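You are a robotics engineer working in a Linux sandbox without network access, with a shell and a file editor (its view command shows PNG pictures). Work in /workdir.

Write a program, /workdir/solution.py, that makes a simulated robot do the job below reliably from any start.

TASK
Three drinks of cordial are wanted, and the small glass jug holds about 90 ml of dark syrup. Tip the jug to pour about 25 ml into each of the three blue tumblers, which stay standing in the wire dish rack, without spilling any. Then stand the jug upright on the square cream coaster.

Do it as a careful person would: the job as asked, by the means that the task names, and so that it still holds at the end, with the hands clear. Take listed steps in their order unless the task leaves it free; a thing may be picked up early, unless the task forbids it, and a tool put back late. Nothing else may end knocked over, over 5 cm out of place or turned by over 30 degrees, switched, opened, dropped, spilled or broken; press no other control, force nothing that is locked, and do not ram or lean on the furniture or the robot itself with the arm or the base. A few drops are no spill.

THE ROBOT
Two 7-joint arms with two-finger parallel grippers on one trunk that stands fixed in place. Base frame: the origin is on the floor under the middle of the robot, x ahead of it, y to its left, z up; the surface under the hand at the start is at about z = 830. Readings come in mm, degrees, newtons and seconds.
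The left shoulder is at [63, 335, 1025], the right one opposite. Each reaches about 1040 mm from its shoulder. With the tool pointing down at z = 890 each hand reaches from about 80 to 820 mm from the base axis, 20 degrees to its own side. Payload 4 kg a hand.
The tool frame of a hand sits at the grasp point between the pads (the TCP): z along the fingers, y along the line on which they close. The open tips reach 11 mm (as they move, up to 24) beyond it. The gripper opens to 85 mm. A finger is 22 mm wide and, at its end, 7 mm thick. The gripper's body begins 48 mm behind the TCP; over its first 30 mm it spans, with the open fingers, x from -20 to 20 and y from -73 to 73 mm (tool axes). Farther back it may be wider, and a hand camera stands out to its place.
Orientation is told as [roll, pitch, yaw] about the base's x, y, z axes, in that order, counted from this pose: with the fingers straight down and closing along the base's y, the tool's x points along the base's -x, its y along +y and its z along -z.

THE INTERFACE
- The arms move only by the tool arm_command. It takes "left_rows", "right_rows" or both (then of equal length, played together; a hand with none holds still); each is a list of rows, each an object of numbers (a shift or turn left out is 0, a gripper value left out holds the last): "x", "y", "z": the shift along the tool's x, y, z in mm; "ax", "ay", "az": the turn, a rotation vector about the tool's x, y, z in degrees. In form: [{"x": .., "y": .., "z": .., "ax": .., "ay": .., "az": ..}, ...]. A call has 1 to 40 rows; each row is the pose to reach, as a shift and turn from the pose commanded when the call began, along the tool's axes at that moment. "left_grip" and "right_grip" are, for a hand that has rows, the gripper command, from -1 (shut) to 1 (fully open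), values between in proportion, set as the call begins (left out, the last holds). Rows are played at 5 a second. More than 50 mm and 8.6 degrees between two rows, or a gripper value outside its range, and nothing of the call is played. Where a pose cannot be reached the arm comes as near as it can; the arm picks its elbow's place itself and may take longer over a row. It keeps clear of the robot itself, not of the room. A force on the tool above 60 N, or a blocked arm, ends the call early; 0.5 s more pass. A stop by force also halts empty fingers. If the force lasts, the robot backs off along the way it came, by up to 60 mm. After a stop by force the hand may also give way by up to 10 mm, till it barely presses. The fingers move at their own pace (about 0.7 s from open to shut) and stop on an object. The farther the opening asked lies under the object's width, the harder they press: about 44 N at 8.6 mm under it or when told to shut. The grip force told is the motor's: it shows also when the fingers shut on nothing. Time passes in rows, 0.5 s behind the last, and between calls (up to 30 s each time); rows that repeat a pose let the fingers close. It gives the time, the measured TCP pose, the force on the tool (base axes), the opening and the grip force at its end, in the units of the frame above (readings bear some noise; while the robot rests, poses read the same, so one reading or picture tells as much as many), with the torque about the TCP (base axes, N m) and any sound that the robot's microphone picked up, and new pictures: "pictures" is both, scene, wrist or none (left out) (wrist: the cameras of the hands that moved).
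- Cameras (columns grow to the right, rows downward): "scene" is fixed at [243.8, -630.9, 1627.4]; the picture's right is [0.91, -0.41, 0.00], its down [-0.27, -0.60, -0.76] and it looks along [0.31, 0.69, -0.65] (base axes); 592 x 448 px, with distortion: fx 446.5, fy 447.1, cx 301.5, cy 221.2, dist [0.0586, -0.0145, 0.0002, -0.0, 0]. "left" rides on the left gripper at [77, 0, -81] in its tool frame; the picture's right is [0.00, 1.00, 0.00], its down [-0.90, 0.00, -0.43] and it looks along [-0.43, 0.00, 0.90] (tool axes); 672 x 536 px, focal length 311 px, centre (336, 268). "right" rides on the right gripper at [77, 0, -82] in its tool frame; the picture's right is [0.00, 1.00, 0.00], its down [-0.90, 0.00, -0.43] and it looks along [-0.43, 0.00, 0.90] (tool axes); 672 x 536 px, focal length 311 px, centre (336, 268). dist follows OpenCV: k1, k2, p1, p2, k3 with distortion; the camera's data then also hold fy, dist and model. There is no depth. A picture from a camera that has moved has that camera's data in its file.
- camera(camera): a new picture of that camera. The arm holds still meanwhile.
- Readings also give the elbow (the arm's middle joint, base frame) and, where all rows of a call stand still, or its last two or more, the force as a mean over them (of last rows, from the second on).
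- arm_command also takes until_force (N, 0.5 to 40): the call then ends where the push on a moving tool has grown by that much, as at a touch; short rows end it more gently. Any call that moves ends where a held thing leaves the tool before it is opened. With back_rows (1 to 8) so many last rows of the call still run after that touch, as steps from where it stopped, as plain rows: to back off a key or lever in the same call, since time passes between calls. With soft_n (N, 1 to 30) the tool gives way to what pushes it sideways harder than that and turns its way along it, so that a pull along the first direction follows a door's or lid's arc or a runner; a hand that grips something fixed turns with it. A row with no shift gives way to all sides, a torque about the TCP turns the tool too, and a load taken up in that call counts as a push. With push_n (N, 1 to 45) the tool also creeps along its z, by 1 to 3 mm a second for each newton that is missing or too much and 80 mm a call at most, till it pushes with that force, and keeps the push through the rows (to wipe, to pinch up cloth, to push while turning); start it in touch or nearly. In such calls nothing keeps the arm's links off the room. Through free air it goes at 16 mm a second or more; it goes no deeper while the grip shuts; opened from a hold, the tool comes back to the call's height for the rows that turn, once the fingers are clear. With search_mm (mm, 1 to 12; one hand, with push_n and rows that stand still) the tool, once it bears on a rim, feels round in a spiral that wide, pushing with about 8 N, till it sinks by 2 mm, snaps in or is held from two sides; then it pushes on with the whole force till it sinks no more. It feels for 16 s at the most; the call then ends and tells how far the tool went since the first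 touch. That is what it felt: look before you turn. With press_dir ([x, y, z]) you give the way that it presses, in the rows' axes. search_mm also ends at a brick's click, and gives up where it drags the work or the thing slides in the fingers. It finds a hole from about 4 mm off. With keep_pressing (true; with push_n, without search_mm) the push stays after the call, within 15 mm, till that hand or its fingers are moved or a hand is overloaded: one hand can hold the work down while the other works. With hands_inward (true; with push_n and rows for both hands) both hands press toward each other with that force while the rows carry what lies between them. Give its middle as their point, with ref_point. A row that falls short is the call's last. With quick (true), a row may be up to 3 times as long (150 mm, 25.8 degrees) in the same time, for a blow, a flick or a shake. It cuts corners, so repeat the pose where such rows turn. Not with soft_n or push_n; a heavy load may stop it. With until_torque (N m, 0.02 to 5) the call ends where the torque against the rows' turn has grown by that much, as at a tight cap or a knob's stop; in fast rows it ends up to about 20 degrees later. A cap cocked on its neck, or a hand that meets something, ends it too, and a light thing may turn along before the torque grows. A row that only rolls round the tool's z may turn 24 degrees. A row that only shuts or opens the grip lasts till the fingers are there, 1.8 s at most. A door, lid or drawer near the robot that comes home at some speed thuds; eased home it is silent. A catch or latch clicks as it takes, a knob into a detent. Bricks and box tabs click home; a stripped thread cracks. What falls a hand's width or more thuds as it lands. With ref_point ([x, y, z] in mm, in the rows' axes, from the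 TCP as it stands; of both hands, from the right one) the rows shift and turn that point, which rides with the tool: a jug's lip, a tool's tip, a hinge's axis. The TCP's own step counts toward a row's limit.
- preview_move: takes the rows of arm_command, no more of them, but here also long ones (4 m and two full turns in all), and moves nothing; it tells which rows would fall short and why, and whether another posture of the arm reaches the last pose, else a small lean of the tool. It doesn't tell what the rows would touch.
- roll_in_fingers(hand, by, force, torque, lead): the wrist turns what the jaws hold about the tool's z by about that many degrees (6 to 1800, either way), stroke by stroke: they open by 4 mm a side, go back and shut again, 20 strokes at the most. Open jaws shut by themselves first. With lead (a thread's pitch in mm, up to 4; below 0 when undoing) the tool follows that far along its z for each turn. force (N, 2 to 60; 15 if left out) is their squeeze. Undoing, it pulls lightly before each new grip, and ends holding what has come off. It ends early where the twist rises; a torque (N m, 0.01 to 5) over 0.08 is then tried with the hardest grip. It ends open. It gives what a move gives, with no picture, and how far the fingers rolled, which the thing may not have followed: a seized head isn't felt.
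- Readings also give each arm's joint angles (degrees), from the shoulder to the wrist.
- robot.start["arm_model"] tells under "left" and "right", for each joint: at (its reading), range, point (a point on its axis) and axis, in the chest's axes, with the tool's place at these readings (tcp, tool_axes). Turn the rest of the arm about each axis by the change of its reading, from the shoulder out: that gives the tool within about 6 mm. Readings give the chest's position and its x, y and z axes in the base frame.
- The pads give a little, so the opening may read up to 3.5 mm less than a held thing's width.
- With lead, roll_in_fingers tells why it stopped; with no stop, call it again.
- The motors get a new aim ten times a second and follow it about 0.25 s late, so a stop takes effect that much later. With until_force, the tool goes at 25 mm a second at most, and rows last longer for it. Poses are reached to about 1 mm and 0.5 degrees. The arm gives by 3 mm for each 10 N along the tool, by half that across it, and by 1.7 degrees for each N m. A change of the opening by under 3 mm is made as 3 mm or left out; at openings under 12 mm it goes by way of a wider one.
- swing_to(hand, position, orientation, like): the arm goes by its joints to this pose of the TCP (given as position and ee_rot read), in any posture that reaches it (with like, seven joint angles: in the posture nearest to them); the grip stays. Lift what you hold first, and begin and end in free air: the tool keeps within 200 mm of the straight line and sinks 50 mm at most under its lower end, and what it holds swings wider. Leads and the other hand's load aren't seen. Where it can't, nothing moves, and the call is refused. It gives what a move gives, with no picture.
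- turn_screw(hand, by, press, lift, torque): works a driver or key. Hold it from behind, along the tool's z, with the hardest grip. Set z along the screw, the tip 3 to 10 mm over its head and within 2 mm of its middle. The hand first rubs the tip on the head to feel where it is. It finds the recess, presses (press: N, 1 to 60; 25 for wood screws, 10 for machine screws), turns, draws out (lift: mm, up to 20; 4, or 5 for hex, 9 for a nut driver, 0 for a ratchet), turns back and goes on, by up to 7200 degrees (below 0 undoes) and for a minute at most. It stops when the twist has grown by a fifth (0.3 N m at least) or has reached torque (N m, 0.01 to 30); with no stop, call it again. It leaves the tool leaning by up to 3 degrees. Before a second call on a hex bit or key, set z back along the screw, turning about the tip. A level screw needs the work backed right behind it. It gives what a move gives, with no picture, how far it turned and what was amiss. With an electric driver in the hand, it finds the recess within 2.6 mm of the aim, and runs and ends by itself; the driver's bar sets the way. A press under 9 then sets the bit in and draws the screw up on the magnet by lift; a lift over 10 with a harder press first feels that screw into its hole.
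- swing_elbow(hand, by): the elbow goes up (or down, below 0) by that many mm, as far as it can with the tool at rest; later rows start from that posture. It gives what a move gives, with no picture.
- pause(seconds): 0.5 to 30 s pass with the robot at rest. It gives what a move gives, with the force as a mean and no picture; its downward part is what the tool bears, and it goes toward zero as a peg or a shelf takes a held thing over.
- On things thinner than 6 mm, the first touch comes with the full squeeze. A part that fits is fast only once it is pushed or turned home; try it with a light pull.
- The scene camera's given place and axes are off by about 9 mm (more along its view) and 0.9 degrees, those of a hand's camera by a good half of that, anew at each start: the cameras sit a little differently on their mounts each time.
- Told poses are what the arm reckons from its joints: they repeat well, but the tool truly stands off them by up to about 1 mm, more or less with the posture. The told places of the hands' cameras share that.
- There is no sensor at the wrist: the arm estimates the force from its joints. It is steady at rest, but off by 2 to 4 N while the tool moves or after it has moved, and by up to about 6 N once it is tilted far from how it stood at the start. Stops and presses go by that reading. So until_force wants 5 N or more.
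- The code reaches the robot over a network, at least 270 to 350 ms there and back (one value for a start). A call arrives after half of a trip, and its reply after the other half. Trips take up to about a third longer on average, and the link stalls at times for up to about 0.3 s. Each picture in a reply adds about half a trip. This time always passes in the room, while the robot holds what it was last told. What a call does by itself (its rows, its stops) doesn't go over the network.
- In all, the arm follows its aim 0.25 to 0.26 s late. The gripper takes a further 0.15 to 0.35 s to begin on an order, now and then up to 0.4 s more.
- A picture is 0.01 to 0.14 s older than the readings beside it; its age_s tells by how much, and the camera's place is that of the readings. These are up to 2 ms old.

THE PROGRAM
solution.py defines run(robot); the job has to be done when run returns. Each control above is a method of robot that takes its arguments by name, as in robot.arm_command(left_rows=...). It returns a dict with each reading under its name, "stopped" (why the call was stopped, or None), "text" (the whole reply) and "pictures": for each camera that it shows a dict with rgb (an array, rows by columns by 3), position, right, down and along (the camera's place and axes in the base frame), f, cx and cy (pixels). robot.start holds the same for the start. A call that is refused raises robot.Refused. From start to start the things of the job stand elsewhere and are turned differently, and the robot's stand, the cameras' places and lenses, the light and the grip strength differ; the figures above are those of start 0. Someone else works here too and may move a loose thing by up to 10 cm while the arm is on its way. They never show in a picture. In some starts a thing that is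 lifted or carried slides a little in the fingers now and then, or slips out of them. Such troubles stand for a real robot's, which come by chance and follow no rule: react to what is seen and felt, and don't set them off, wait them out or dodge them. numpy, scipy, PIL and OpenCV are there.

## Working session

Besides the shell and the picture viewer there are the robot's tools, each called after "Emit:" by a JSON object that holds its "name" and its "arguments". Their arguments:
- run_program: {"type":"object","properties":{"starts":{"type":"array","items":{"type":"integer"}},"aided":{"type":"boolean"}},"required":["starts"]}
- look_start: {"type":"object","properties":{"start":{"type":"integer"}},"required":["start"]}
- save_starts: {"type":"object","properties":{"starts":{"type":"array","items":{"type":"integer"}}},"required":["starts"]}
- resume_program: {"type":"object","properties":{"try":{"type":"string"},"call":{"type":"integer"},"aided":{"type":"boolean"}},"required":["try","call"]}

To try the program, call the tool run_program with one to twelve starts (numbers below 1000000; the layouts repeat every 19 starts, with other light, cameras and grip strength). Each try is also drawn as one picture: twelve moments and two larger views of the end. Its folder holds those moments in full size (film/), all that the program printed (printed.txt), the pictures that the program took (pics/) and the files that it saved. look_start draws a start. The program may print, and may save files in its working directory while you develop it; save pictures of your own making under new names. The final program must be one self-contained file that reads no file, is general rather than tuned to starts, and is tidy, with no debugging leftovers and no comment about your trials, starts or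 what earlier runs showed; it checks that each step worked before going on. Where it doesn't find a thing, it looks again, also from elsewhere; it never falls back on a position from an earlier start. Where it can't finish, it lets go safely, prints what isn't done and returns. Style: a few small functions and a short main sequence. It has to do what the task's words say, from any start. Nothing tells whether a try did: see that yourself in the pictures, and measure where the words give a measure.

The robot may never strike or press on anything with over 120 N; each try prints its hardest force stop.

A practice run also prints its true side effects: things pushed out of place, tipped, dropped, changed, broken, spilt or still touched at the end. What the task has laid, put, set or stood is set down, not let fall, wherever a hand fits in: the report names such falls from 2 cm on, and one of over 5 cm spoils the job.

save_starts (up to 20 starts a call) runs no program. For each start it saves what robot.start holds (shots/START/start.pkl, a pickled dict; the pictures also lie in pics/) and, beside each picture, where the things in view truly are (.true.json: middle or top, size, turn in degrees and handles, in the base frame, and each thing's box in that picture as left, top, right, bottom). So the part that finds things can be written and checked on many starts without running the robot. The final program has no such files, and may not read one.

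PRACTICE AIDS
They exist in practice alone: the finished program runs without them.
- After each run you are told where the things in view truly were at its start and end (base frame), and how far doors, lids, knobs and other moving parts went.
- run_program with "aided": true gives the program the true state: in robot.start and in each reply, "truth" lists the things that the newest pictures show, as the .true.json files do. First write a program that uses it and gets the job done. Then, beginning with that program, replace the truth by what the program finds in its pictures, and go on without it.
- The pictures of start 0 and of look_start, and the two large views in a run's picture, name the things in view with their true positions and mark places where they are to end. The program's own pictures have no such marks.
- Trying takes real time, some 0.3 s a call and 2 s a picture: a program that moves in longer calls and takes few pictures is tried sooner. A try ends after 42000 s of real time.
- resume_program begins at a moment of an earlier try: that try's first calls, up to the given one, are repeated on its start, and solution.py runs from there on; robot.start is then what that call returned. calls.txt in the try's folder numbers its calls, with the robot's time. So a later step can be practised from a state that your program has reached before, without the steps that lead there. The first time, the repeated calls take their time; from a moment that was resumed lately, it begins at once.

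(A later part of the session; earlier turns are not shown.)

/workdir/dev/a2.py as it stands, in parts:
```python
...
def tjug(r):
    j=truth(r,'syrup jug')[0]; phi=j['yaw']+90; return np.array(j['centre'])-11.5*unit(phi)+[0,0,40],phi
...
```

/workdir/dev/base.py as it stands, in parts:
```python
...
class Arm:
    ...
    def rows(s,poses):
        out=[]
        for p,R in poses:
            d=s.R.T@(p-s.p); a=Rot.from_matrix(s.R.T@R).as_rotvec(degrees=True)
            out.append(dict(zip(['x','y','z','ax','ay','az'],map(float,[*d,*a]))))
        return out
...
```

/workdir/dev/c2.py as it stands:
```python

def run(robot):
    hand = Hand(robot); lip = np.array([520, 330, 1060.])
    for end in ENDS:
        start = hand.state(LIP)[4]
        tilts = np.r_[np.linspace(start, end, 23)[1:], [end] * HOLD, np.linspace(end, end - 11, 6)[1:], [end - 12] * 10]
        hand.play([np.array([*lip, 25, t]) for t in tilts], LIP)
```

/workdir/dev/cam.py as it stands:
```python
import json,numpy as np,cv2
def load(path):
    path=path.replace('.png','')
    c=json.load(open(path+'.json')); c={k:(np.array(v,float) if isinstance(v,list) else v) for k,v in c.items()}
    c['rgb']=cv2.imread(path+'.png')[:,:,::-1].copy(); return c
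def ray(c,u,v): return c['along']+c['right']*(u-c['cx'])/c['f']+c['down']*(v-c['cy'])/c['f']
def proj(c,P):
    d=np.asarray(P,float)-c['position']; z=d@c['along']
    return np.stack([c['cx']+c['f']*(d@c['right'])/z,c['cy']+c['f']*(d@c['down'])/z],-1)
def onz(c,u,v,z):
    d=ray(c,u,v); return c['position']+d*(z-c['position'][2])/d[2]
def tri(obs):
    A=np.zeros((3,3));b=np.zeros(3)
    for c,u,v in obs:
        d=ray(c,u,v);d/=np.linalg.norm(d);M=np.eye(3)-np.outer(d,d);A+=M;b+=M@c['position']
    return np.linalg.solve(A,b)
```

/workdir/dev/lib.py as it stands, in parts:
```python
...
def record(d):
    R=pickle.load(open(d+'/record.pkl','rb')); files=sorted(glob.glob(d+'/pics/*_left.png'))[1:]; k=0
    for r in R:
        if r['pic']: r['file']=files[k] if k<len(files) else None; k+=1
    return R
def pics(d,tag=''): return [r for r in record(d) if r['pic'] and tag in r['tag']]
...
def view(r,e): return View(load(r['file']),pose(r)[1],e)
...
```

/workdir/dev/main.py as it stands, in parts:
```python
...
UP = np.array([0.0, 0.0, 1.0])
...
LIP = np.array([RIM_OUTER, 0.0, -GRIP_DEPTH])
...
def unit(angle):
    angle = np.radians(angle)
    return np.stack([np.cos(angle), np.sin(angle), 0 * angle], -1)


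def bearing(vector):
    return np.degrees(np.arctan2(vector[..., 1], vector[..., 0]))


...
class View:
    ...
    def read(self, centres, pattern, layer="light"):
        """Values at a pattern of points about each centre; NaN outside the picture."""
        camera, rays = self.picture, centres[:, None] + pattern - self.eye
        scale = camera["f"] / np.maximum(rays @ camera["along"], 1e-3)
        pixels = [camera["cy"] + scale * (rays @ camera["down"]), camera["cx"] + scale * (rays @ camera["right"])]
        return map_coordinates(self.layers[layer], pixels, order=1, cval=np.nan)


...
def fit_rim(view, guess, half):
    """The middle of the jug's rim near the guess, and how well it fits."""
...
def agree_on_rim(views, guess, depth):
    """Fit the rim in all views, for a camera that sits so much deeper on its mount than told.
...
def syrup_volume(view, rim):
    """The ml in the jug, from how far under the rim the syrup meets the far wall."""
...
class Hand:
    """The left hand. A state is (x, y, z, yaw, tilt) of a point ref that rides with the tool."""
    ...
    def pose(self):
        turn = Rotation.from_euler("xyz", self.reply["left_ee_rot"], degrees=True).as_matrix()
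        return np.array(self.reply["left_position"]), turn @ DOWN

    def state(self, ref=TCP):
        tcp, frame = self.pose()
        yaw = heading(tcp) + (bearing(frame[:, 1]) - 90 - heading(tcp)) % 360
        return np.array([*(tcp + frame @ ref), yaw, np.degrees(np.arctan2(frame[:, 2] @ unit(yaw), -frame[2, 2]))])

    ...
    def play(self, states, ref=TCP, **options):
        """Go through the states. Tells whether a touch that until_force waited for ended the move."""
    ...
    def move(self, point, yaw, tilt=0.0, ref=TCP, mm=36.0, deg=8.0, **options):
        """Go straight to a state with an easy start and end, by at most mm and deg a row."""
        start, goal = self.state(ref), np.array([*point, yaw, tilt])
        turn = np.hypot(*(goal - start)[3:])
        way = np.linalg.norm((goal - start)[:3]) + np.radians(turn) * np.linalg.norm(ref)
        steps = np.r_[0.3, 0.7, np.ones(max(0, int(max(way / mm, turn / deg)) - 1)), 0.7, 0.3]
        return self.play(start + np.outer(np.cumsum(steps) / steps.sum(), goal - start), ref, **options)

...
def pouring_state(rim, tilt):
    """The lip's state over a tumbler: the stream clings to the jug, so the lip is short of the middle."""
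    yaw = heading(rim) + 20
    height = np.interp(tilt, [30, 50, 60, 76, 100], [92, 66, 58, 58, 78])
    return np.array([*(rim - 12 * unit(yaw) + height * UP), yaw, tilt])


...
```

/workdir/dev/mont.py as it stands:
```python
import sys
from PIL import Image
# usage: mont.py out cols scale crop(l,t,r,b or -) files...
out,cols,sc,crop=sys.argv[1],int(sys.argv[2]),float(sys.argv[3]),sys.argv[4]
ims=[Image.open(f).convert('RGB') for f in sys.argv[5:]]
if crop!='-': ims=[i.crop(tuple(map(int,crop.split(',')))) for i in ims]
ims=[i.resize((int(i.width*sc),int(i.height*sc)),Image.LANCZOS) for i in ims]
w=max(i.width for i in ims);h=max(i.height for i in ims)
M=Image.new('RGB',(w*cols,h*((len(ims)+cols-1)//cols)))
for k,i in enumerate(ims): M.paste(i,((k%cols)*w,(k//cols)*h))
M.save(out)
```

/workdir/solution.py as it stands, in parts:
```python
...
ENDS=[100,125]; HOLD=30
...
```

View /tmp/m.png

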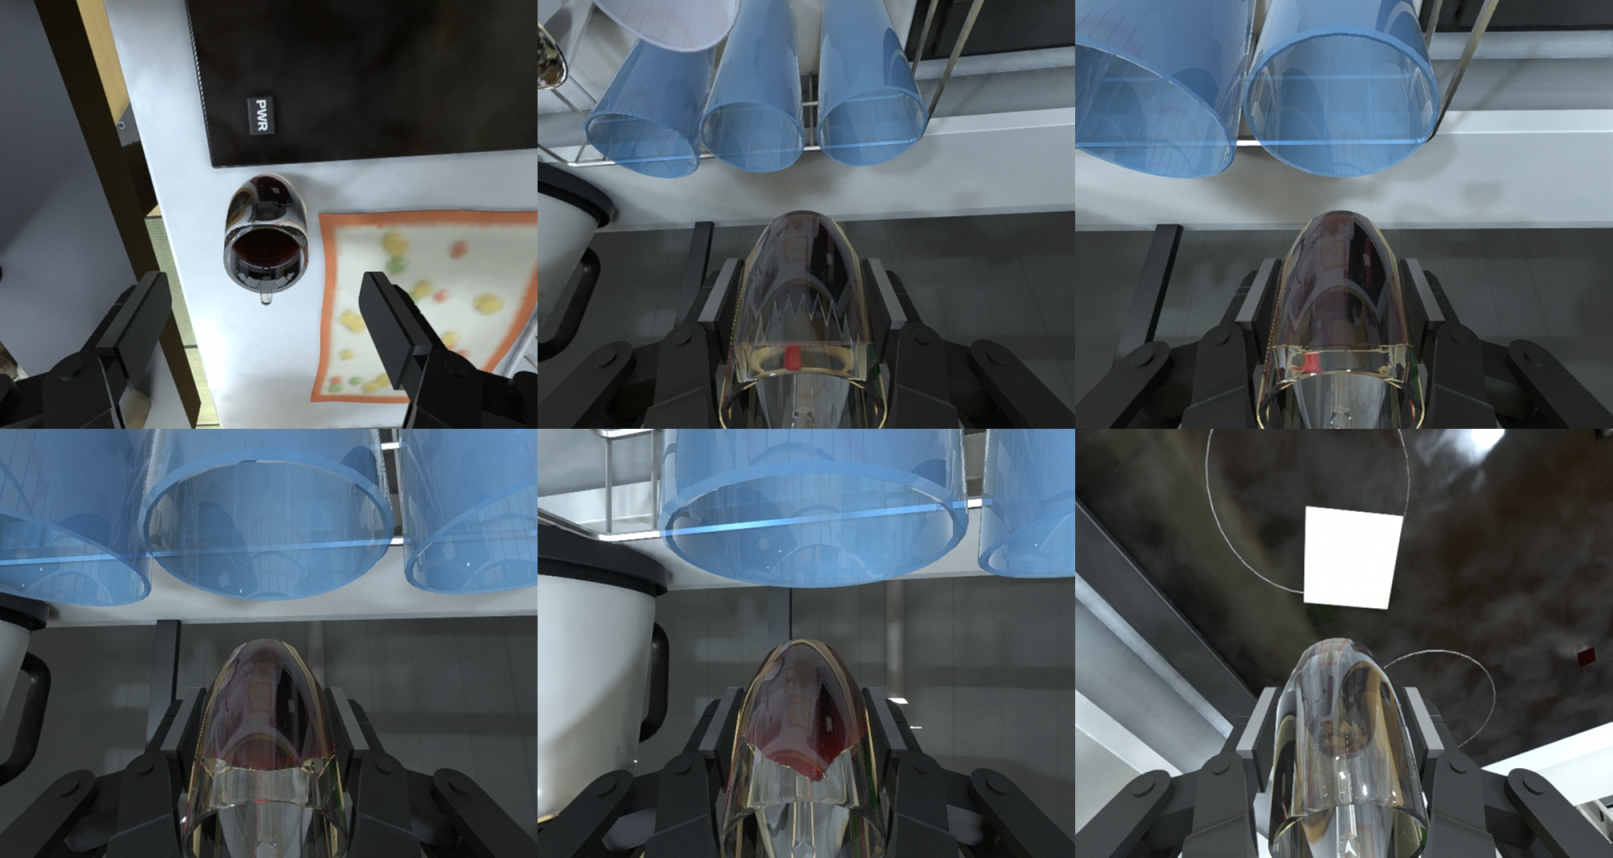

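View /workdir/runs/020_start8/film.png

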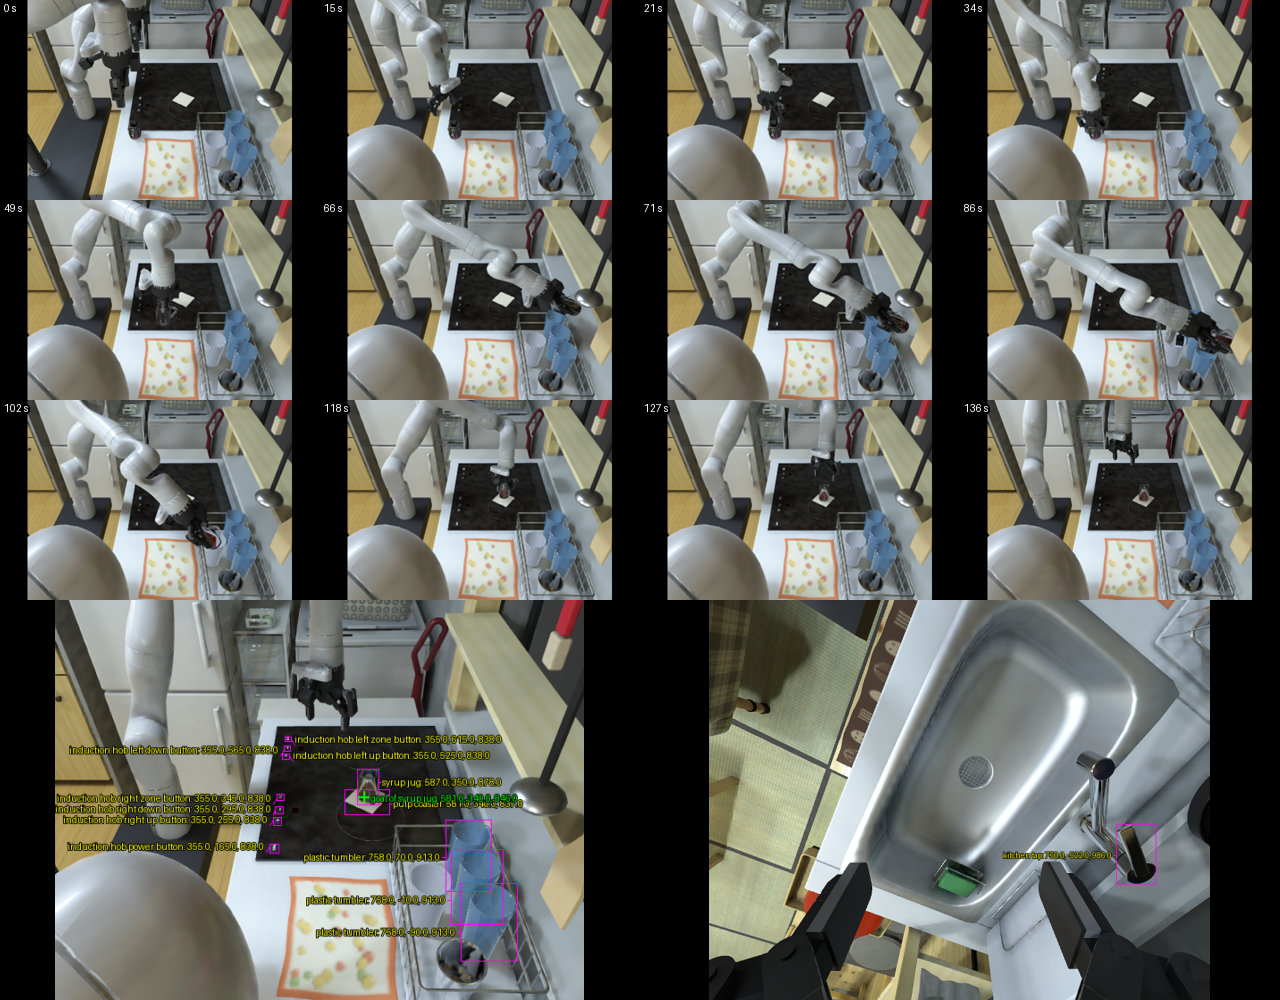

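```bash
cd /workdir; ls runs/020_start8 runs/020_start8/film; cat dev/t12.py | head -40; python -c "
from PIL import Image; import glob
for f in sorted(glob.glob('runs/020_start8/film/*'))[-3:]: print(f, Image.open(f).size)"
```

```text
runs/020_start8:
calls.txt
film
film.png
pics
printed.txt
record.pkl
solution.py

runs/020_start8/film:
00_0s.png
01_15s.png
02_21s.png
03_34s.png
04_49s.png
05_66s.png
06_71s.png
07_86s.png
08_102s.png
09_118s.png
10_127s.png
11_136s.png
from lib import *; import rec
from multiprocessing import Pool
H=np.arange(-18,15,1.5)
def fit(view,guess,half,p):
    for reach, step, band in ((half, 1.0, 1.1), (1.0, 0.25, p['b'])):
        points = grid(guess, reach, step)
        inside, inner, outer, outside = (view.read(points, circle(radius + offset, 48)) for radius in (RIM_INNER, RIM_OUTER) for offset in (-band, band))
        ring=(inner+outer)/2; d=outside-outer
        e=np.minimum(abs(inner-inside),p['ci'])+np.clip(np.maximum(d,-p['s']*d),0,p['co'])-p['u']*np.minimum(abs(outer-inner),.5)-p['m']*np.minimum(abs(ring-np.median(ring,1,keepdims=True)),.3)
        guess,score=peak(points,e.mean(1))
    return guess,score
def sets():
    S=[]
    for d,ez in (('016_start5',-2),('016_start14',6.5),('017_start0',6),('017_start6',-.5),('017_start2',-5),('017_start3',3),('017_start15',2)):
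        R={r['tag']:r for r in rec.record('runs/'+d) if r['pic']}; S.append((d,ez,[R[t] for t in ('orbit0','orbit1','orbit2')],R['hover'],R['check']))
    for d,ez in (('018_start8',5.5),('018_start18',-10),('018_start3',3),('019_start32',-1),('019_start23',-10),('019_start21',-1.5),('019_start27',2)):
        P=pics('runs/'+d); S.append((d,ez,P[:3],P[3],P[-1] if P[-1]['tag']=='stand_jug' else None))
    return S
def one(a):
    (d,ez,O,hv,ck),p=a; tot=0
    for r in O:
        v=view(r,np.zeros(3)); j=tjug(r)[0]; ray=(j-v.eye)/(j-v.eye)[2]; tot=tot+np.array([fit(v,j+h*ray,14,p)[1] for h in H])/3
    near=abs(H-ez)<3.5; out=[tot[near].max(),tot[near].max()-tot[abs(H-ez)>5].max(),H[tot.argmax()]-ez]
    for r in (hv,ck):
        if r is None: out+=[np.nan]*2; continue
        v=view(r,np.array([0,0,ez])); j=tjug(r)[0]; q,s=fit(v,j,14,p); rival=max(fit(v,q+6*unit(a),2,p)[1] for a in range(0,360,45)); out+=[s,s-rival]
    return out
if __name__=='__main__':
  S=sets()
  with Pool(2) as pool:
    for p in eval(sys.argv[1]):
        A=np.array(pool.map(one,[(s,dict(dict(b=.6,ci=.3,co=.5,u=.6,s=1,m=0),**p)) for s in S])); print(p)
        for k,n in enumerate(('score','margin','dz','hover','hmargin','check','cmargin')):
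            if n=='dz': continue
            print('  %-8s'%n,' '.join('%3.0f'%(100*x) for x in A[:,k]))
runs/020_start8/film/09_118s.png (640, 400)
runs/020_start8/film/10_127s.png (640, 400)
runs/020_start8/film/11_136s.png (640, 400)
```

```bash
cd /workdir/dev; cat > t16.py <<'E'
from lib import *; import t12, os
os.chdir('/workdir/dev')
from multiprocessing import Pool
def sets():
    S=[]
    for d,ez,O,hv,ck in t12.sets():
        if d=='018_start3': P=pics('runs/'+d); O,hv=P[-4:-1],P[-1]
        S.append((d,O,[hv]))
    for d in ('020_start32','020_start8','020_start22','021_start0','021_start2','021_start8'):
        P=pics('runs/'+d); S.append((d,P[:4],[P[3],P[4]]))
    return S
def prep(a):
    d,O,HV=a; j,phi=tjug(HV[-1])
    V=[view(r,np.zeros(3)) for r in (O if len(O)==4 else O+HV)]
    best,rim,e=max((agree_on_rim(V,j+[7.3,-8.4,0],h) for h in np.arange(-15,16,1.5)),key=lambda c:c[0])
    return d,e,rim,j,O,HV
if __name__=='__main__':
  with Pool(2) as pool: D=pool.map(prep,sets())
  pickle.dump(D,open('/tmp/D.pkl','wb'))
E
ls -la runs 2>/dev/null | head -3; python t16.py; cat > t17.py <<'E'
from lib import *
D=pickle.load(open('/tmp/D.pkl','rb')); rows=[]
for d,e,rim,j,O,HV in D:
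  for r in HV:
    v=view(r,e); q,sc=fit_rim(v,rim,2); b=bearing(q-v.eye)
    ang=np.linspace(-80,80,160); lv=np.arange(85,40,-.25)
    rad=np.interp(lv,[40,55,70,80],[24.5,22.6,20.6,19.3])
    pts=q+(lv-80)[:,None,None]*UP+rad[:,None,None]*unit(b+ang)[None]
    uv=proj(dict(v.picture,position=v.eye),pts).astype(np.float32)
    im=(255*(cv2.remap(v.picture['rgb'][:,:,::-1].copy(),uv[...,0],uv[...,1],cv2.INTER_CUBIC)/255.)**.6).astype(np.uint8)
    im[np.argmin(abs(lv-55)),::8]=(0,255,0); cv2.putText(im,'%s %.0f'%(d[4:],syrup_volume(v,q)),(2,175),0,.45,(0,255,255)); rows.append(im)
while len(rows)%9: rows.append(0*rows[0])
cv2.imwrite('/tmp/m.png',np.vstack([np.hstack(rows[i:i+9]) for i in range(0,len(rows),9)]))
E
python t17.py
```

```text
lrwxrwxrwx 1 agent agent 7 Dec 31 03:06 runs -> ../runs
```

View /tmp/m.png

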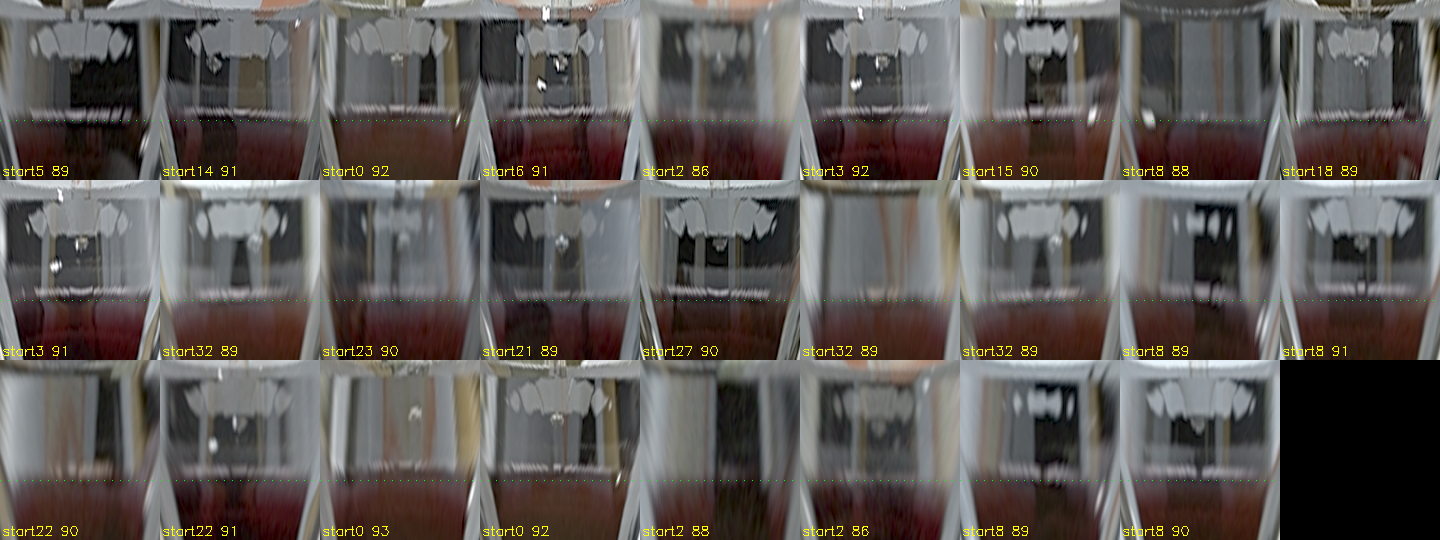

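```bash
cd /workdir/dev; grep -l dist ../shots/*/pics/*_left.json ../runs/*/pics/000_left.json 2>/dev/null | wc -l; cat > t18.py <<'E'
from lib import *
D=pickle.load(open('/tmp/D.pkl','rb')); out={}
for d,e,rim,j,O,HV in D:
    r=HV[-1]
    v=view(r,e); q,sc=fit_rim(v,rim,2); rgb=v.picture['rgb'].astype(np.float32); g=cv2.GaussianBlur(rgb,(0,0),.7)
    v.layers['lin']=g[...,1]; v.layers['gam']=(g[...,1]/100)**2.2; v.layers['raw']=rgb[...,1]; v.layers['red']=-(g[...,0]-g[...,1])/(g.sum(-1)+30)
    levels=np.arange(44,66,.1); radii=(22.6-.13*(levels-55))[:,None,None]
    for cn,c in (('fit',q),('lsq',rim),('mid',(q+rim)/2)):
      centres,far=c+np.outer(levels-80,UP),unit(bearing(c-v.eye)+np.linspace(-35,35,29))
      for L in ('light','lin','gam','red'):
        st=np.median(v.read(centres,(radii+.5)*far,L)-v.read(centres,(radii-.5)*far,L),1); out.setdefault((cn,L),[]).append(levels[st.argmax()])
      p=np.median(v.read(centres,radii*far,'lin'),1); k=np.argmin(abs(levels-out[(cn,'lin')][-1])); out.setdefault((cn,'band'),[]).append(levels[k+p[k:k+30].argmax()])
print(' '*32,' '.join('%4s'%d[0][9:] for d in D))
for k,x in out.items(): x=np.array(x); print('%-18s'%(k,),'%.1f +- %.2f'%(x.mean(),x.std()),' '.join('%4.1f'%a for a in x-x.mean()))
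E
python t18.py
```

```text
0
                                    5   14    0    6    2    3   15    8   18    3   32   23   21   27   32    8   22    0    2    8
('fit', 'light')   55.5 +- 1.01 -0.8  0.5  1.1  0.7 -2.1  1.1  0.2 -1.2 -0.3  0.8 -0.5 -0.2 -0.4  0.4 -0.7  0.9  0.4  1.4 -2.4  0.2
('fit', 'lin')     55.8 +- 0.81 -0.5  0.2  1.1  0.4 -1.4  0.8 -0.1 -1.0 -0.5  0.6 -0.2 -0.1 -0.5  0.5 -0.8  0.8  0.4  1.4 -1.8  0.2
('fit', 'gam')     56.0 +- 0.82 -0.7  0.1  1.1  0.5 -1.4  0.8  0.1 -1.2 -0.6  0.4 -0.5  0.2 -0.5  0.4 -0.8  0.9  0.4  1.3 -1.7  0.3
('fit', 'red')     52.6 +- 1.65  1.5 -0.9  2.1 -0.8 -1.9 -0.3  2.4 -2.6 -1.5 -1.0 -0.8 -2.5 -0.9  2.6 -0.1  2.2 -0.3  2.2 -1.5  1.8
('fit', 'band')    57.1 +- 0.68 -0.6 -0.3  0.7  0.2 -0.7  0.6  0.2 -0.7 -0.2  0.1 -0.3  1.3 -0.6 -0.1 -0.5  0.8  0.5  1.1 -1.5  0.0
('lsq', 'light')   55.7 +- 0.85 -0.5  0.8  1.6  0.5 -1.8  1.3 -0.0 -0.7 -0.0  1.0 -0.7 -0.8 -0.2  0.6  0.1 -0.5 -0.2  1.3 -0.3 -0.9
('lsq', 'lin')     56.0 +- 0.70 -0.5  0.4  1.4  0.2 -1.3  1.0 -0.3 -0.6 -0.2  0.7 -0.4 -0.7 -0.3  0.5 -0.1 -0.5  0.3  1.3  0.0 -0.9
('lsq', 'gam')     56.3 +- 0.68 -0.5  0.2  1.3  0.2 -1.4  0.9 -0.2 -0.3 -0.1  0.5 -0.8 -0.7 -0.5  0.5  0.2 -0.6  0.3  1.1  0.2 -0.9
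('lsq', 'red')     52.9 +- 1.67  1.3 -0.8  2.9 -1.1 -2.2 -0.2  2.0 -1.9 -1.1 -0.9 -1.1 -3.3 -0.8  2.6  1.2  0.4 -0.4  2.8  0.0  0.3
('lsq', 'band')    57.5 +- 0.57 -0.6 -0.1  1.2 -0.2 -0.8  0.5 -0.2  0.5 -0.1  0.1 -0.7  0.2 -0.6 -0.1  0.0 -0.3  0.3  1.0  0.5 -1.1
('mid', 'light')   55.6 +- 0.83 -0.6  0.6  1.3  0.6 -1.9  1.2  0.1 -0.9 -0.3  0.9 -0.6 -0.4 -0.3  0.5 -0.3  0.1  0.2  1.4 -1.0 -0.5
('mid', 'lin')     55.9 +- 0.67 -0.5  0.3  1.4  0.3 -1.3  0.9 -0.2 -0.7 -0.3  0.7 -0.3 -0.3 -0.4  0.4 -0.4  0.1  0.2  1.2 -0.9 -0.2
('mid', 'gam')     56.1 +- 0.68 -0.6  0.2  1.2  0.4 -1.4  0.9  0.0 -1.0 -0.5  0.5 -0.6 -0.2 -0.5  0.5 -0.2  0.3  0.5  1.1 -0.6 -0.3
('mid', 'red')     52.8 +- 1.63  1.3 -0.9  2.8 -1.0 -1.6 -0.3  2.1 -2.2 -1.4 -1.0 -1.0 -2.9 -0.9  2.5  0.8  0.4 -0.4  2.9 -0.0  1.0
('mid', 'band')    57.3 +- 0.53 -0.5  0.2  1.0  0.0 -1.0  0.6  0.0 -0.6  0.0  0.1 -0.5  0.7 -0.7 -0.1 -0.2  0.3  0.4  0.9 -0.3 -0.4
```

```bash
cd /workdir; (cat dev/main.py; echo "ENDS=[65.1]; HOLD=60"; cat dev/c2.py) > solution.py
```

```text
(no output)
```

Emit:
{"name": "resume_program", "arguments": {"try": "021_start0", "call": 22}}

```text
start 0: the program ran to its end; ended at 80 s after 3 calls; force stops 0; side effects: syrup jug tipped; spilled 20 ml or g; spilled 20 ml, and the words allow no drop; syrup jug is still touched; something was spilt; picture: runs/025_start0/film.png
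truly, at the start (base frame, mm): syrup jug middle [380.0, -215.0, 870.0], turned 119.0 degrees; plastic tumbler middle [808.0, 20.0, 913.0], turned 0.0 degrees; plastic tumbler middle [808.0, -60.0, 913.0], turned 0.0 degrees; plastic tumbler middle [808.0, -140.0, 913.0], turned 0.0 degrees; pulp coaster middle [689.0, 324.0, 837.0], turned -172.0 degrees; induction hob power button middle [405.0, 115.0, 838.0], slid to -0.0 (shut 0.0, open 2.0); induction hob right up button middle [405.0, 205.0, 838.0], slid to -0.0 (shut 0.0, open 2.0); induction hob right down button middle [405.0, 245.0, 838.0], slid to -0.0 (shut 0.0, open 2.0); induction hob right zone button middle [405.0, 295.0, 838.0], slid to -0.0 (shut 0.0, open 2.0); dish cloth middle [554.0, -102.0, 831.0], its own corners [[445.0, 37.0, 831.0], [441.0, -230.0, 831.0], [655.0, -237.0, 831.0], [659.0, 30.0, 832.0]], 100% lying open
truly, at the end (base frame, mm): syrup jug middle [569.0, 350.0, 1063.0], turned -72.0 degrees; plastic tumbler middle [808.0, 20.0, 913.0], turned 0.0 degrees; plastic tumbler middle [808.0, -60.0, 913.0], turned 0.0 degrees; plastic tumbler middle [808.0, -140.0, 913.0], turned 0.0 degrees; pulp coaster middle [689.0, 324.0, 837.0], turned -172.0 degrees; induction hob right zone button middle [405.0, 295.0, 838.0], slid to -0.0 (shut 0.0, open 2.0); induction hob right down button middle [405.0, 245.0, 838.0], slid to -0.0 (shut 0.0, open 2.0); induction hob left up button middle [405.0, 475.0, 838.0], slid to -0.0 (shut 0.0, open 2.0); induction hob right up button middle [405.0, 205.0, 838.0], slid to -0.0 (shut 0.0, open 2.0); induction hob left down button middle [405.0, 515.0, 838.0], slid to -0.0 (shut 0.0, open 2.0); induction hob left zone button middle [405.0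, 565.0, 838.0], slid to -0.0 (shut 0.0, open 2.0); induction hob power button middle [405.0, 115.0, 838.0], slid to -0.0 (shut 0.0, open 2.0); kitchen tap middle [800.0, -572.0, 986.0], turned to -0.0 degrees (shut 0.0, open 28.0)
truly, parts that move: induction hob power button slides from 0 (shut) to 2 (open) mm: -0 at the start, -0 to -0 on the way, -0 at the end; induction hob right up button slides from 0 (shut) to 2 (open) mm: -0 at the start, -0 to -0 on the way, -0 at the end; induction hob right down button slides from 0 (shut) to 2 (open) mm: -0 at the start, -0 to -0 on the way, -0 at the end; induction hob right zone button slides from 0 (shut) to 2 (open) mm: -0 at the start, -0 to -0 on the way, -0 at the end; kitchen tap turns from 0 (shut) to 28 (open) degrees: -0 at the start, -0 to -0 on the way, -0 at the end; chopstick drawer slides from 0 (shut) to 351 (open) mm: 0 at the start, 0 to 0 on the way, 0 at the end; bowl drawer slides from 0 (shut) to 351 (open) mm: 0 at the start, 0 to 0 on the way, 0 at the end; induction hob left up button slides from 0 (shut) to 2 (open) mm: -0 at the start, -0 to -0 on the way, -0 at the end
```

```bash
cd /workdir; cat runs/004_start0/printed.txt | head -30 | cut -c1-220; cat runs/004_start0/calls.txt | tr '\n' ';' | cut -c1-600; grep -n "grip\|move" runs/004_start0/solution.py | tail -22 | cut -c1-200
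```

```text
right err 0.9 0.3 {'stopped': None, 'clock': 4.5, 'position': [420.3, -520.8, 1199.9], 'ee_rot': [-0.3, 0.0, -150.0], 'ft_force': [0.5, 0.1, 0.3], 'ft_torque': [0.05, -0.06, -0.06], 'opening': 85.3, 'finger_force': 0.0, 
yaw 29.0
left err 1.4 0.2 {'stopped': None, 'clock': 8.1, 'position': [391.0, -209.1, 1051.0], 'ee_rot': [-0.1, -0.1, 29.2], 'ft_force': [-0.8, 1.5, 0.2], 'ft_torque': [-0.16, -0.03, 0.0], 'opening': 85.3, 'finger_force': 0.0, 'j
left err 0.5 0.2 {'stopped': None, 'clock': 10.4, 'position': [390.4, -209.6, 939.7], 'ee_rot': [0.0, -0.2, 29.1], 'ft_force': [-0.3, 0.9, 0.7], 'ft_torque': [-0.06, -0.11, -0.02], 'opening': 85.3, 'finger_force': 0.1, '
left err 0.7 0.2 {'stopped': None, 'clock': 12.5, 'position': [389.7, -209.5, 877.4], 'ee_rot': [0.0, -0.2, 29.1], 'ft_force': [-0.6, 0.6, 0.7], 'ft_torque': [0.01, -0.12, 0.18], 'opening': 85.3, 'finger_force': 0.0, 'jo
left err 0.2 0.2 {'stopped': None, 'clock': 15.5, 'position': [389.9, -209.4, 878.0], 'ee_rot': [-0.1, -0.2, 29.1], 'ft_force': [-0.4, 0.4, 0.7], 'mean force': [-0.46, 0.62, 0.9], 'ft_torque': [0.01, -0.14, 0.17], 'openi
STOP clock: 17.4
left_position: [390.3, -209.5, 969.2]
left_ee_rot: [0.0, -0.1, 29.1]
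left_ft_force: [-0.1, -0.4, 0.0]
left_ft_torque: [0.18, 0.06, 0.11]
left_opening: 45.2
left_finger_force: 0.2
left_joint angles: [57.1, 49.3, -3.9, 44.5, 3.1, 86.2, 91.0]
left_elbow: [238.0, 65.0, 1298.9]
right_position: [420.3, -520.4, 1200.1]
right_ee_rot: [-0.2, 0.0, -149.8]
right_ft_force: [1.8, -0.7, 0.7]
right_ft_torque: [0.14, 0.16, -0.11]
right_opening: 85.3
right_finger_force: 0.1
right_joint angles: [-3.7, 15.3, 36.6, 62.5, -9.4, 105.1, 67.1]
right_elbow: [174.1, -344.0, 1429.9]
left joints allow a turn about the tool's z of: [90.0, -290.0]
chest position: [0.0, 0.2, 1024.9]
chest axes: [[1.0, 0.0, 0.0], [0.0, 1.0, 0.0], [0.0, 0.0, 1.0]]
stopped in row 5 (left hand): the held thing left the tool; the commanded pose is now the measured one
left err 1.0 0.2 {'stopped': None, 'clock': 23.7, 'position': [642.2, 91.1, 1062.7], 'ee_rot': [0.2, 0.1, 157.0], 'ft_force': [-0.6, 0.3, 1.0], 'ft_torque': [-0.07, -0.25, 0.05], 'opening': 45.2, 'finger_force': 0.0, 'jo
right err 1.7 0.3 {'stopped': None, 'clock': 26.7, 'position': [479.6, -330.1, 1101.7], 'ee_rot': [-0.2, 0.0, -149.8], 'ft_force': [0.1, 0.0, 0.8], 'ft_torque': [0.13, -0.25, -0.17], 'opening': 85.3, 'finger_force': 0.1,
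right err 2.4 0.2 {'stopped': None, 'clock': 30.1, 'position': [661.1, -170.2, 992.1], 'ee_rot': [-0.2, 79.9, -132.0], 'ft_force': [-0.3, 0.6, 2.3], 'ft_torque': [-0.16, 0.33, -0.38], 'opening': 85.3, 'finger_force': 0.1
1 4.5 s arm_command;2 8.1 s arm_command;3 10.4 s arm_command;4 12.5 s arm_command;5 15.5 s arm_command;6 17.4 s arm_command;7 23.7 s arm_command;8 26.7 s arm_command;9 30.1 s arm_command;10 32.6 s arm_command;11 35.3 s arm_command;12 35.7 s camera;13 37.5 s arm_command;14 37.9 s camera;15 39.7 s arm_command;16 40.1 s camera;17 41.9 s arm_command;18 42.3 s camera;19 44.1 s arm_command;20 44.5 s camera;21 46.3 s arm_command;22 46.7 s camera;23 48.5 s arm_command;24 49.0 s camera;25 50.7 s arm_command;26 51.2 s camera;27 52.9 s arm_command;28 53.4 s camera;29 55.1 s arm_command;30 55.6 s camera;3
25:    def play(s,poses,grip=None,pictures=None,**kw):
28:            if grip is not None: a[s.h+'_grip']=grip
58:    L.play([(L.p,L.R)]*7,grip=0.05,pictures='wrist')
```

```bash
cd /workdir; ls runs/004_start0/film runs/004_start0/pics | head -30 | tr '\n' ' '; sed -n 50,62p runs/004_start0/solution.py | cut -c1-200; python dev/mont.py /tmp/m.png 3 0.7 - $(ls runs/004_start0/film/* | sed -n '2,4p')
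```

```text
runs/004_start0/film: 00_0s.png 01_8s.png 02_15s.png 03_17s.png 04_24s.png 05_30s.png 06_42s.png 07_48s.png 08_55s.png 09_60s.png 10_66s.png 11_66s.png  runs/004_start0/pics: 000_left.json 000_left.png 000_right.json 000_right.png 000_scene.json 000_scene.png 002_left.json 002_left.png 004_left.json 004_left.png 005_left.json 005_left.png 006_left.json 006_left.png 008_left.json     j=truth(robot.start,'syrup jug')[0]; phi=j['yaw']+90; c=np.array(j['centre'])-11.5*unit(phi)
    Ts=sorted([np.array(t['centre']) for t in truth(robot.start,'plastic tumbler')],key=lambda t:-t[1])
    turn(A,[420,-520,1200],0,-150)
    h=head(c); yaw=180+h-((h-phi+180)%360-180)
    print('yaw',yaw)
    turn(L,[c[0],c[1],1050],0,yaw,pictures='wrist')
    L.go([c[0],c[1],940],L.R,pictures='wrist')
    L.go([c[0],c[1],878],L.R,mm=15,pictures='wrist')
    L.play([(L.p,L.R)]*7,grip=0.05,pictures='wrist')
    L.go([c[0],c[1],1050],L.R,mm=20,pictures='both')
    T=Ts[0]; H=head(T)
    turn(L,T-180*unit(H)+[0,0,150],yaw,180+H,deg=5,mm=20,pictures='wrist')
    A.go([480,-330,1100],pose(30,0))
```

View /tmp/m.png

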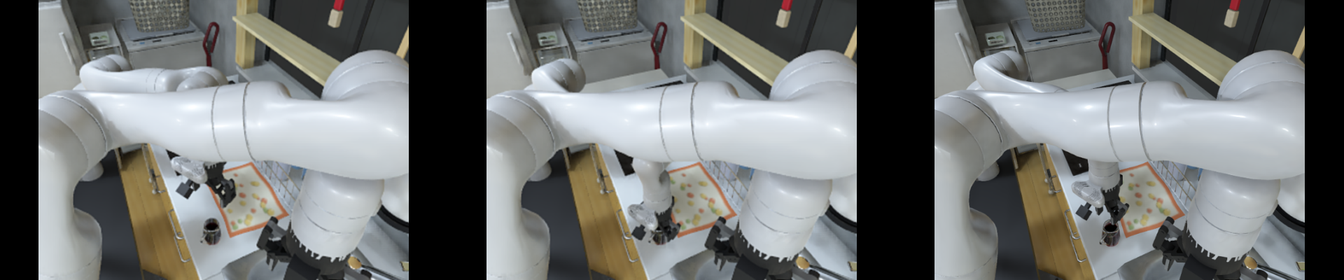

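```bash
cd /workdir/dev; cat > t19.py <<'E'
from lib import *
for d in sys.argv[1:]:
    try: R=pickle.load(open(d+'/record.pkl','rb'))
    except Exception: continue
    s=[]
    for r in R:
        j=[t for t in r.get('truth') or [] if t['name']=='syrup jug'] if r['pic'] else []
        if j and 40<r['left_opening']<60:
            p,M=pose(r); c=M.T@(np.array(j[0]['centre'])-p); s.append('%.0f,%.0f,%.0f t%+.0f o%.0f'%(*c,j[0]['tilt']-np.degrees(np.arccos(min(1,-M[2,2]))),r['left_opening']))
    if s: print(d[5:],' | '.join(s[::max(1,len(s)//5)]))
E
python t19.py runs/00[5-9]* runs/01[6-9]* runs/020*
```

```text
016_start14 -10,-6,1 t-0 o55 | -10,-5,1 t-0 o55 | -9,-6,1 t+0 o55 | -10,-6,1 t-0 o55 | -9,-6,0 t+0 o55 | -10,-5,1 t+1 o55 | -10,-5,1 t-0 o55
016_start5 -11,-0,2 t+0 o56 | -11,0,2 t-0 o56 | -10,0,1 t-1 o56 | -10,-0,2 t-0 o56 | -10,0,1 t-0 o56 | -11,0,1 t-0 o56 | -11,0,2 t-0 o56
017_start0 -11,0,1 t-0 o56 | -12,1,1 t-0 o56 | -11,-0,1 t-0 o56 | -11,0,1 t-0 o56 | -11,-0,1 t+0 o56 | -12,1,2 t-0 o56
017_start15 -12,-1,1 t-0 o56 | -13,2,3 t+1 o56 | -12,2,2 t-0 o55 | -11,2,2 t-0 o55 | -11,2,2 t-0 o55 | -12,2,2 t+1 o55
017_start2 -12,-0,1 t-1 o56 | -12,0,1 t+1 o56 | -12,0,1 t-0 o56 | -10,0,2 t-0 o56 | -11,1,2 t-0 o56 | -11,0,2 t+2 o56
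017_start3 -11,1,1 t-0 o56 | -12,-0,1 t-0 o56 | -10,1,1 t-0 o56 | -11,1,1 t-0 o56 | -11,1,1 t+0 o56 | -11,0,1 t-0 o56
017_start6 -11,-0,1 t-0 o56 | -11,1,2 t+2 o56 | -9,1,2 t-0 o55 | -10,1,2 t-1 o55 | -8,1,2 t-0 o54 | -9,2,2 t+3 o54
017_start8 -12,-1,1 t-0 o56 | -11,0,3 t+1 o56 | -11,1,2 t+1 o56 | -11,-1,2 t-1 o56 | -10,-1,1 t-1 o56 | -11,-1,1 t-1 o56 | -10,-1,2 t-1 o56 | -10,-1,2 t-1 o56
019_start21 -12,1,2 t+0 o56 | -13,1,1 t+0 o56 | -13,2,2 t-0 o56 | -13,2,2 t-1 o56 | -12,1,2 t+1 o56 | -12,1,2 t-0 o56
019_start23 -13,-0,-0 t-0 o56 | -13,-1,0 t+0 o56 | -13,-1,0 t+1 o56 | -13,-1,1 t-0 o56 | -10,0,1 t+1 o56 | -10,0,0 t+1 o56
019_start27 -13,-0,2 t-1 o55 | -13,-1,2 t-1 o55 | -13,-1,2 t-1 o55 | -14,-0,2 t-1 o55 | -12,0,3 t+4 o55 | -13,1,2 t+4 o55
020_start22 -13,-0,1 t+0 o56 | -13,-0,1 t+0 o56 | -13,-0,2 t-0 o56 | -13,1,2 t+0 o56 | -12,0,2 t-0 o56 | -13,0,2 t-0 o56
020_start32 -13,4,2 t-0 o54 | -11,3,2 t+0 o53 | -11,4,2 t-0 o53 | -8,4,3 t-4 o53 | -8,4,3 t+4 o53 | -7,4,3 t+4 o53
020_start8 -13,-0,0 t-0 o56 | -13,-0,1 t+0 o56 | -13,-0,0 t-0 o56 | -12,0,2 t-1 o56 | -13,1,2 t+4 o56 | -14,1,3 t+4 o56
```

```bash
cd /workdir/dev; python - <<'E'
from lib import *
rows=[]
for d in ('020_start32','019_start27','020_start8'):
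    P=[r for r in pics('runs/'+d) if r['left_opening']<60]
    ims=[(255*(cv2.imread(r['file'])[236:,206:466]/255.)**.7).astype(np.uint8) for r in P]
    rows.append(np.hstack(ims[:6]))
    for r in P:
        j=[t for t in r['truth'] if t['name']=='syrup jug'][0]; p,M=pose(r); print(d,r['tag'][-12:],r['clock'],M.T@(j['centre']-p),j['yaw'],j['tilt'],'%.1f'%np.degrees(np.arccos(min(1,-M[2,2]))),j['foot_top_z'],r['left_opening'],r['left_finger_force'])
cv2.imwrite('/tmp/m.png',np.vstack(rows))
E
```

```text
020_start32 vey_tumblers 50.4 [-12.5   3.8   1.6] -90.0 38 38.1 [1046.0, 1165.0] 53.5 49.0
020_start32 s/pour_drink 53.9 [-10.9   3.3   2.4] -83.0 42 41.7 [996.0, 1116.0] 53.1 48.3
020_start32 s/pour_drink 68.4 [-11.1   3.6   1.7] -91.0 54 54.1 [992.0, 1113.0] 53.1 48.8
020_start32 s/pour_drink 82.9 [-7.6  3.8  3.4] -96.0 61 65.0 [995.0, 1114.0] 53.1 48.5
020_start32 stand_jug 106.9 [-7.5  3.6  2.6] -12.0 4 0.2 [961.0, 1048.0] 53.1 48.6
020_start32 stand_jug 114.2 [-7.2  3.9  2.9] -12.0 4 0.1 [856.0, 943.0] 53.1 48.7
019_start27 vey_tumblers 46.2 [-12.8  -0.1   2. ] -89.0 37 37.9 [1048.0, 1160.0] 55.2 47.2
019_start27 s/pour_drink 49.6 [-13.   -1.2   2.3] -84.0 41 41.5 [1001.0, 1114.0] 55.2 46.8
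019_start27 s/pour_drink 64.6 [-13.4  -0.8   2.2] -90.0 53 53.8 [999.0, 1112.0] 55.2 47.0
019_start27 s/pour_drink 79.6 [-13.9  -0.1   2.3] -96.0 64 64.9 [1006.0, 1115.0] 55.2 46.2
019_start27 stand_jug 104.4 [-12.1   0.4   2.6] -24.0 4 0.1 [961.0, 1046.0] 55.2 47.6
019_start27 stand_jug 111.7 [-12.8   0.8   2.3] -20.0 4 0.1 [858.0, 942.0] 54.8 47.1
020_start8 vey_tumblers 52.7 [-13.1  -0.2   0.5] -96.0 38 38.4 [1051.0, 1162.0] 55.7 46.4
020_start8 s/pour_drink 56.2 [-13.1  -0.4   0.7] -91.0 41 40.7 [1002.0, 1115.0] 55.7 46.9
020_start8 s/pour_drink 71.0 [-13.   -0.5   0.4] -97.0 53 53.3 [1000.0, 1112.0] 55.7 46.8
020_start8 s/pour_drink 86.0 [-12.3   0.5   1.5] -102.0 64 64.6 [1007.0, 1113.0] 55.7 46.4
020_start8 stand_jug 111.1 [-13.3   0.6   2.4] -28.0 4 0.2 [963.0, 1048.0] 55.7 46.8
020_start8 stand_jug 118.5 [-13.7   1.1   2.8] -28.0 4 0.1 [857.0, 942.0] 55.7 46.3
```

View /tmp/m.png

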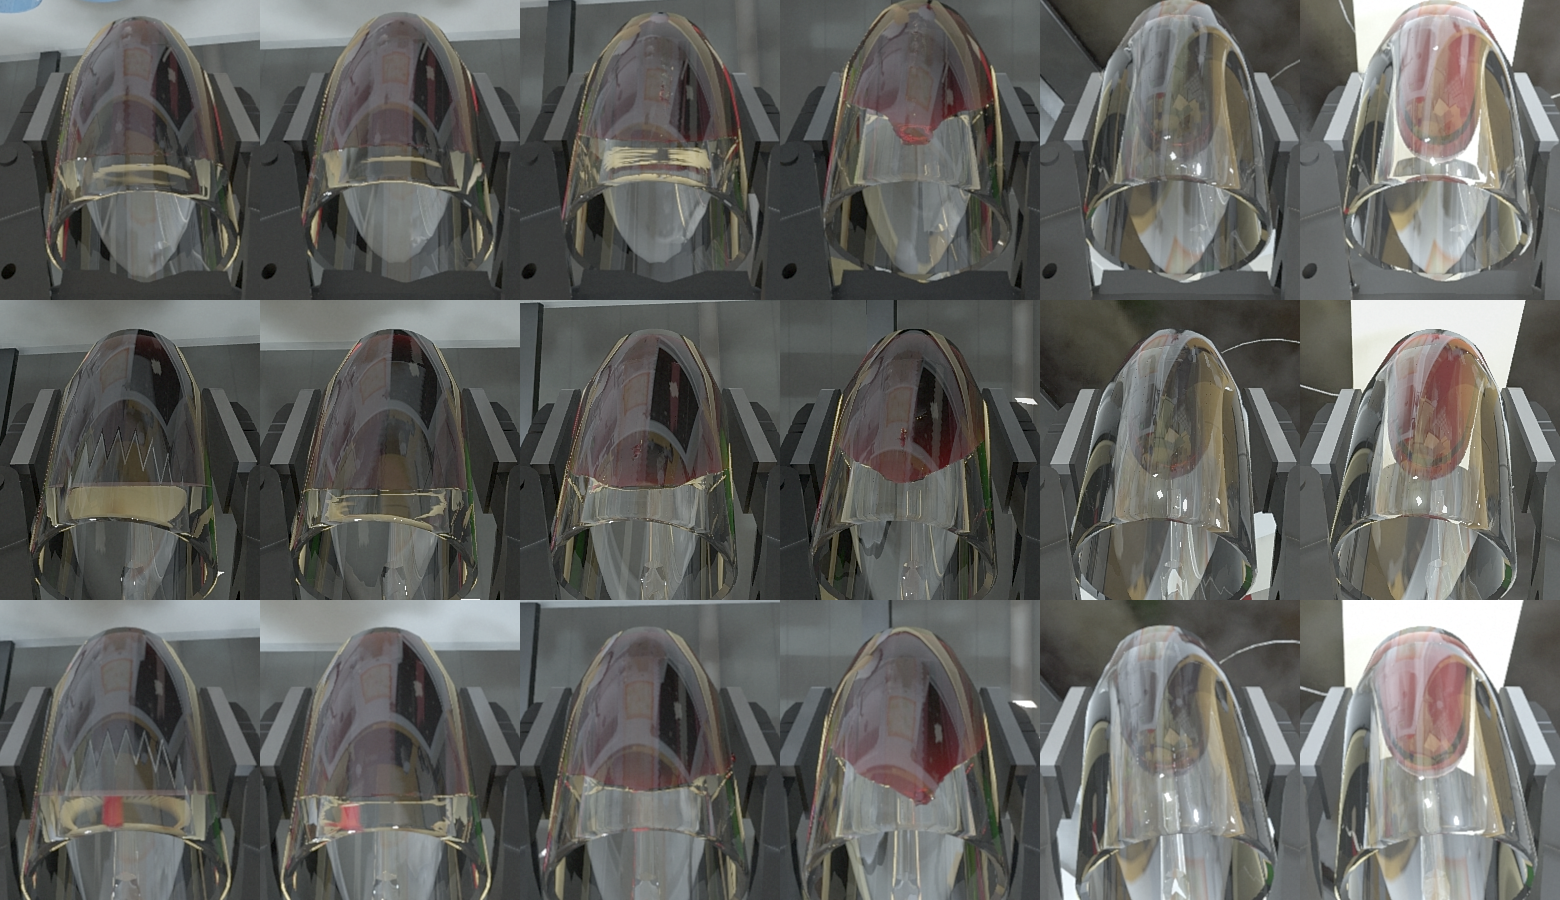

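```bash
cd /workdir; python dev/lib.py runs/020_start32 | awk '{print NR-1, $0}' | sed -n '21,36p' | cut -c1-150; cat > dev/c3.py <<'E'

def show(hand, robot):
    r = robot.camera(camera='left'); j = [t for t in r['truth'] if t['name'] == 'syrup jug'][0]; p, M = hand.pose()
    print('%.1f' % hand.reply['clock'], 'hand %.1f' % hand.state()[4], 'jug', j['tilt'], np.round(M.T @ (np.array(j['centre']) - p), 1), hand.reply['left_opening'], hand.reply['left_ft_force'])
def run(robot):
    hand = Hand(robot); hand.reply = robot.pause(seconds=0.5); rim = np.array([758, -110, 988.])
    show(hand, robot)
    for end in ENDS:
        s = pouring_state(rim, end); hand.move(s[:3], *s[3:], ref=LIP, mm=14, deg=1.2); hand.play([s] * 3, LIP); show(hand, robot)
E
(cat dev/main.py; echo "ENDS=[60,70,77,77,65,80,90,90,90,78,40]"; cat dev/c3.py) > solution.py
```

```text
20 pour_drinks/survey_tumblers*              50.4 [ 704  -69 1098] q4  53 q7  148 F [-2  2 -3] op 53.5 jug [-12.5   3.8   1.6] tilt 38/38.1 
21 pour_drinks/pour_drink                    53.9 [ 790  -32 1050] q4  48 q7  145 F [-2  1 -3] op 53.1  
22 pour_drinks/pour_drink*                   53.9 [ 790  -32 1050] q4  48 q7  145 F [-2  1 -3] op 53.1 jug [-10.9   3.3   2.4] tilt 42/41.7 
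23 pour_drinks/pour_drink                    63.1 [ 793  -32 1046] q4  67 q7  124 F [-2  2 -4] op 53.1  
24 pour_drinks/pour_drink                    66.0 [ 792  -32 1046] q4  67 q7  125 F [-1  2 -4] op 53.1  
25 pour_drinks/pour_drink                    68.4 [ 792 -116 1045] q4  54 q7  130 F [-1  3 -3] op 53.1  
26 pour_drinks/pour_drink*                   68.4 [ 792 -116 1045] q4  54 q7  130 F [-1  3 -3] op 53.1 jug [-11.1   3.6   1.7] tilt 54/54.1 
27 pour_drinks/pour_drink                    77.7 [ 791 -116 1052] q4  68 q7  103 F [-1  2 -3] op 53.1  
28 pour_drinks/pour_drink                    80.5 [ 790 -117 1050] q4  68 q7  105 F [ 0  2 -3] op 53.1  
29 pour_drinks/pour_drink                    82.9 [ 790 -199 1050] q4  53 q7  114 F [-1  4 -3] op 53.1  
30 pour_drinks/pour_drink*                   82.9 [ 790 -199 1050] q4  53 q7  114 F [-1  4 -3] op 53.1 jug [-7.6  3.8  3.4] tilt 61/65.0 
31 pour_drinks/pour_drink                    92.3 [ 787 -198 1064] q4  65 q7   80 F [-1  2 -2] op 53.1  
32 pour_drinks/pour_drink                    95.1 [ 787 -198 1061] q4  65 q7   81 F [-2  4 -2] op 53.1  
33 pour_drinks                               97.9 [ 617 -198 1071] q4  53 q7  135 F [ 0  2 -2] op 53.1  
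34 pour_drinks                              100.5 [ 480 -119 1046] q4  37 q7  147 F [ 0 -1  0] op 53.1  
35 stand_jug                                104.3 [ 481  196 1031] q4  86 q7  104 F [-1 -1  0] op 53.1  
```

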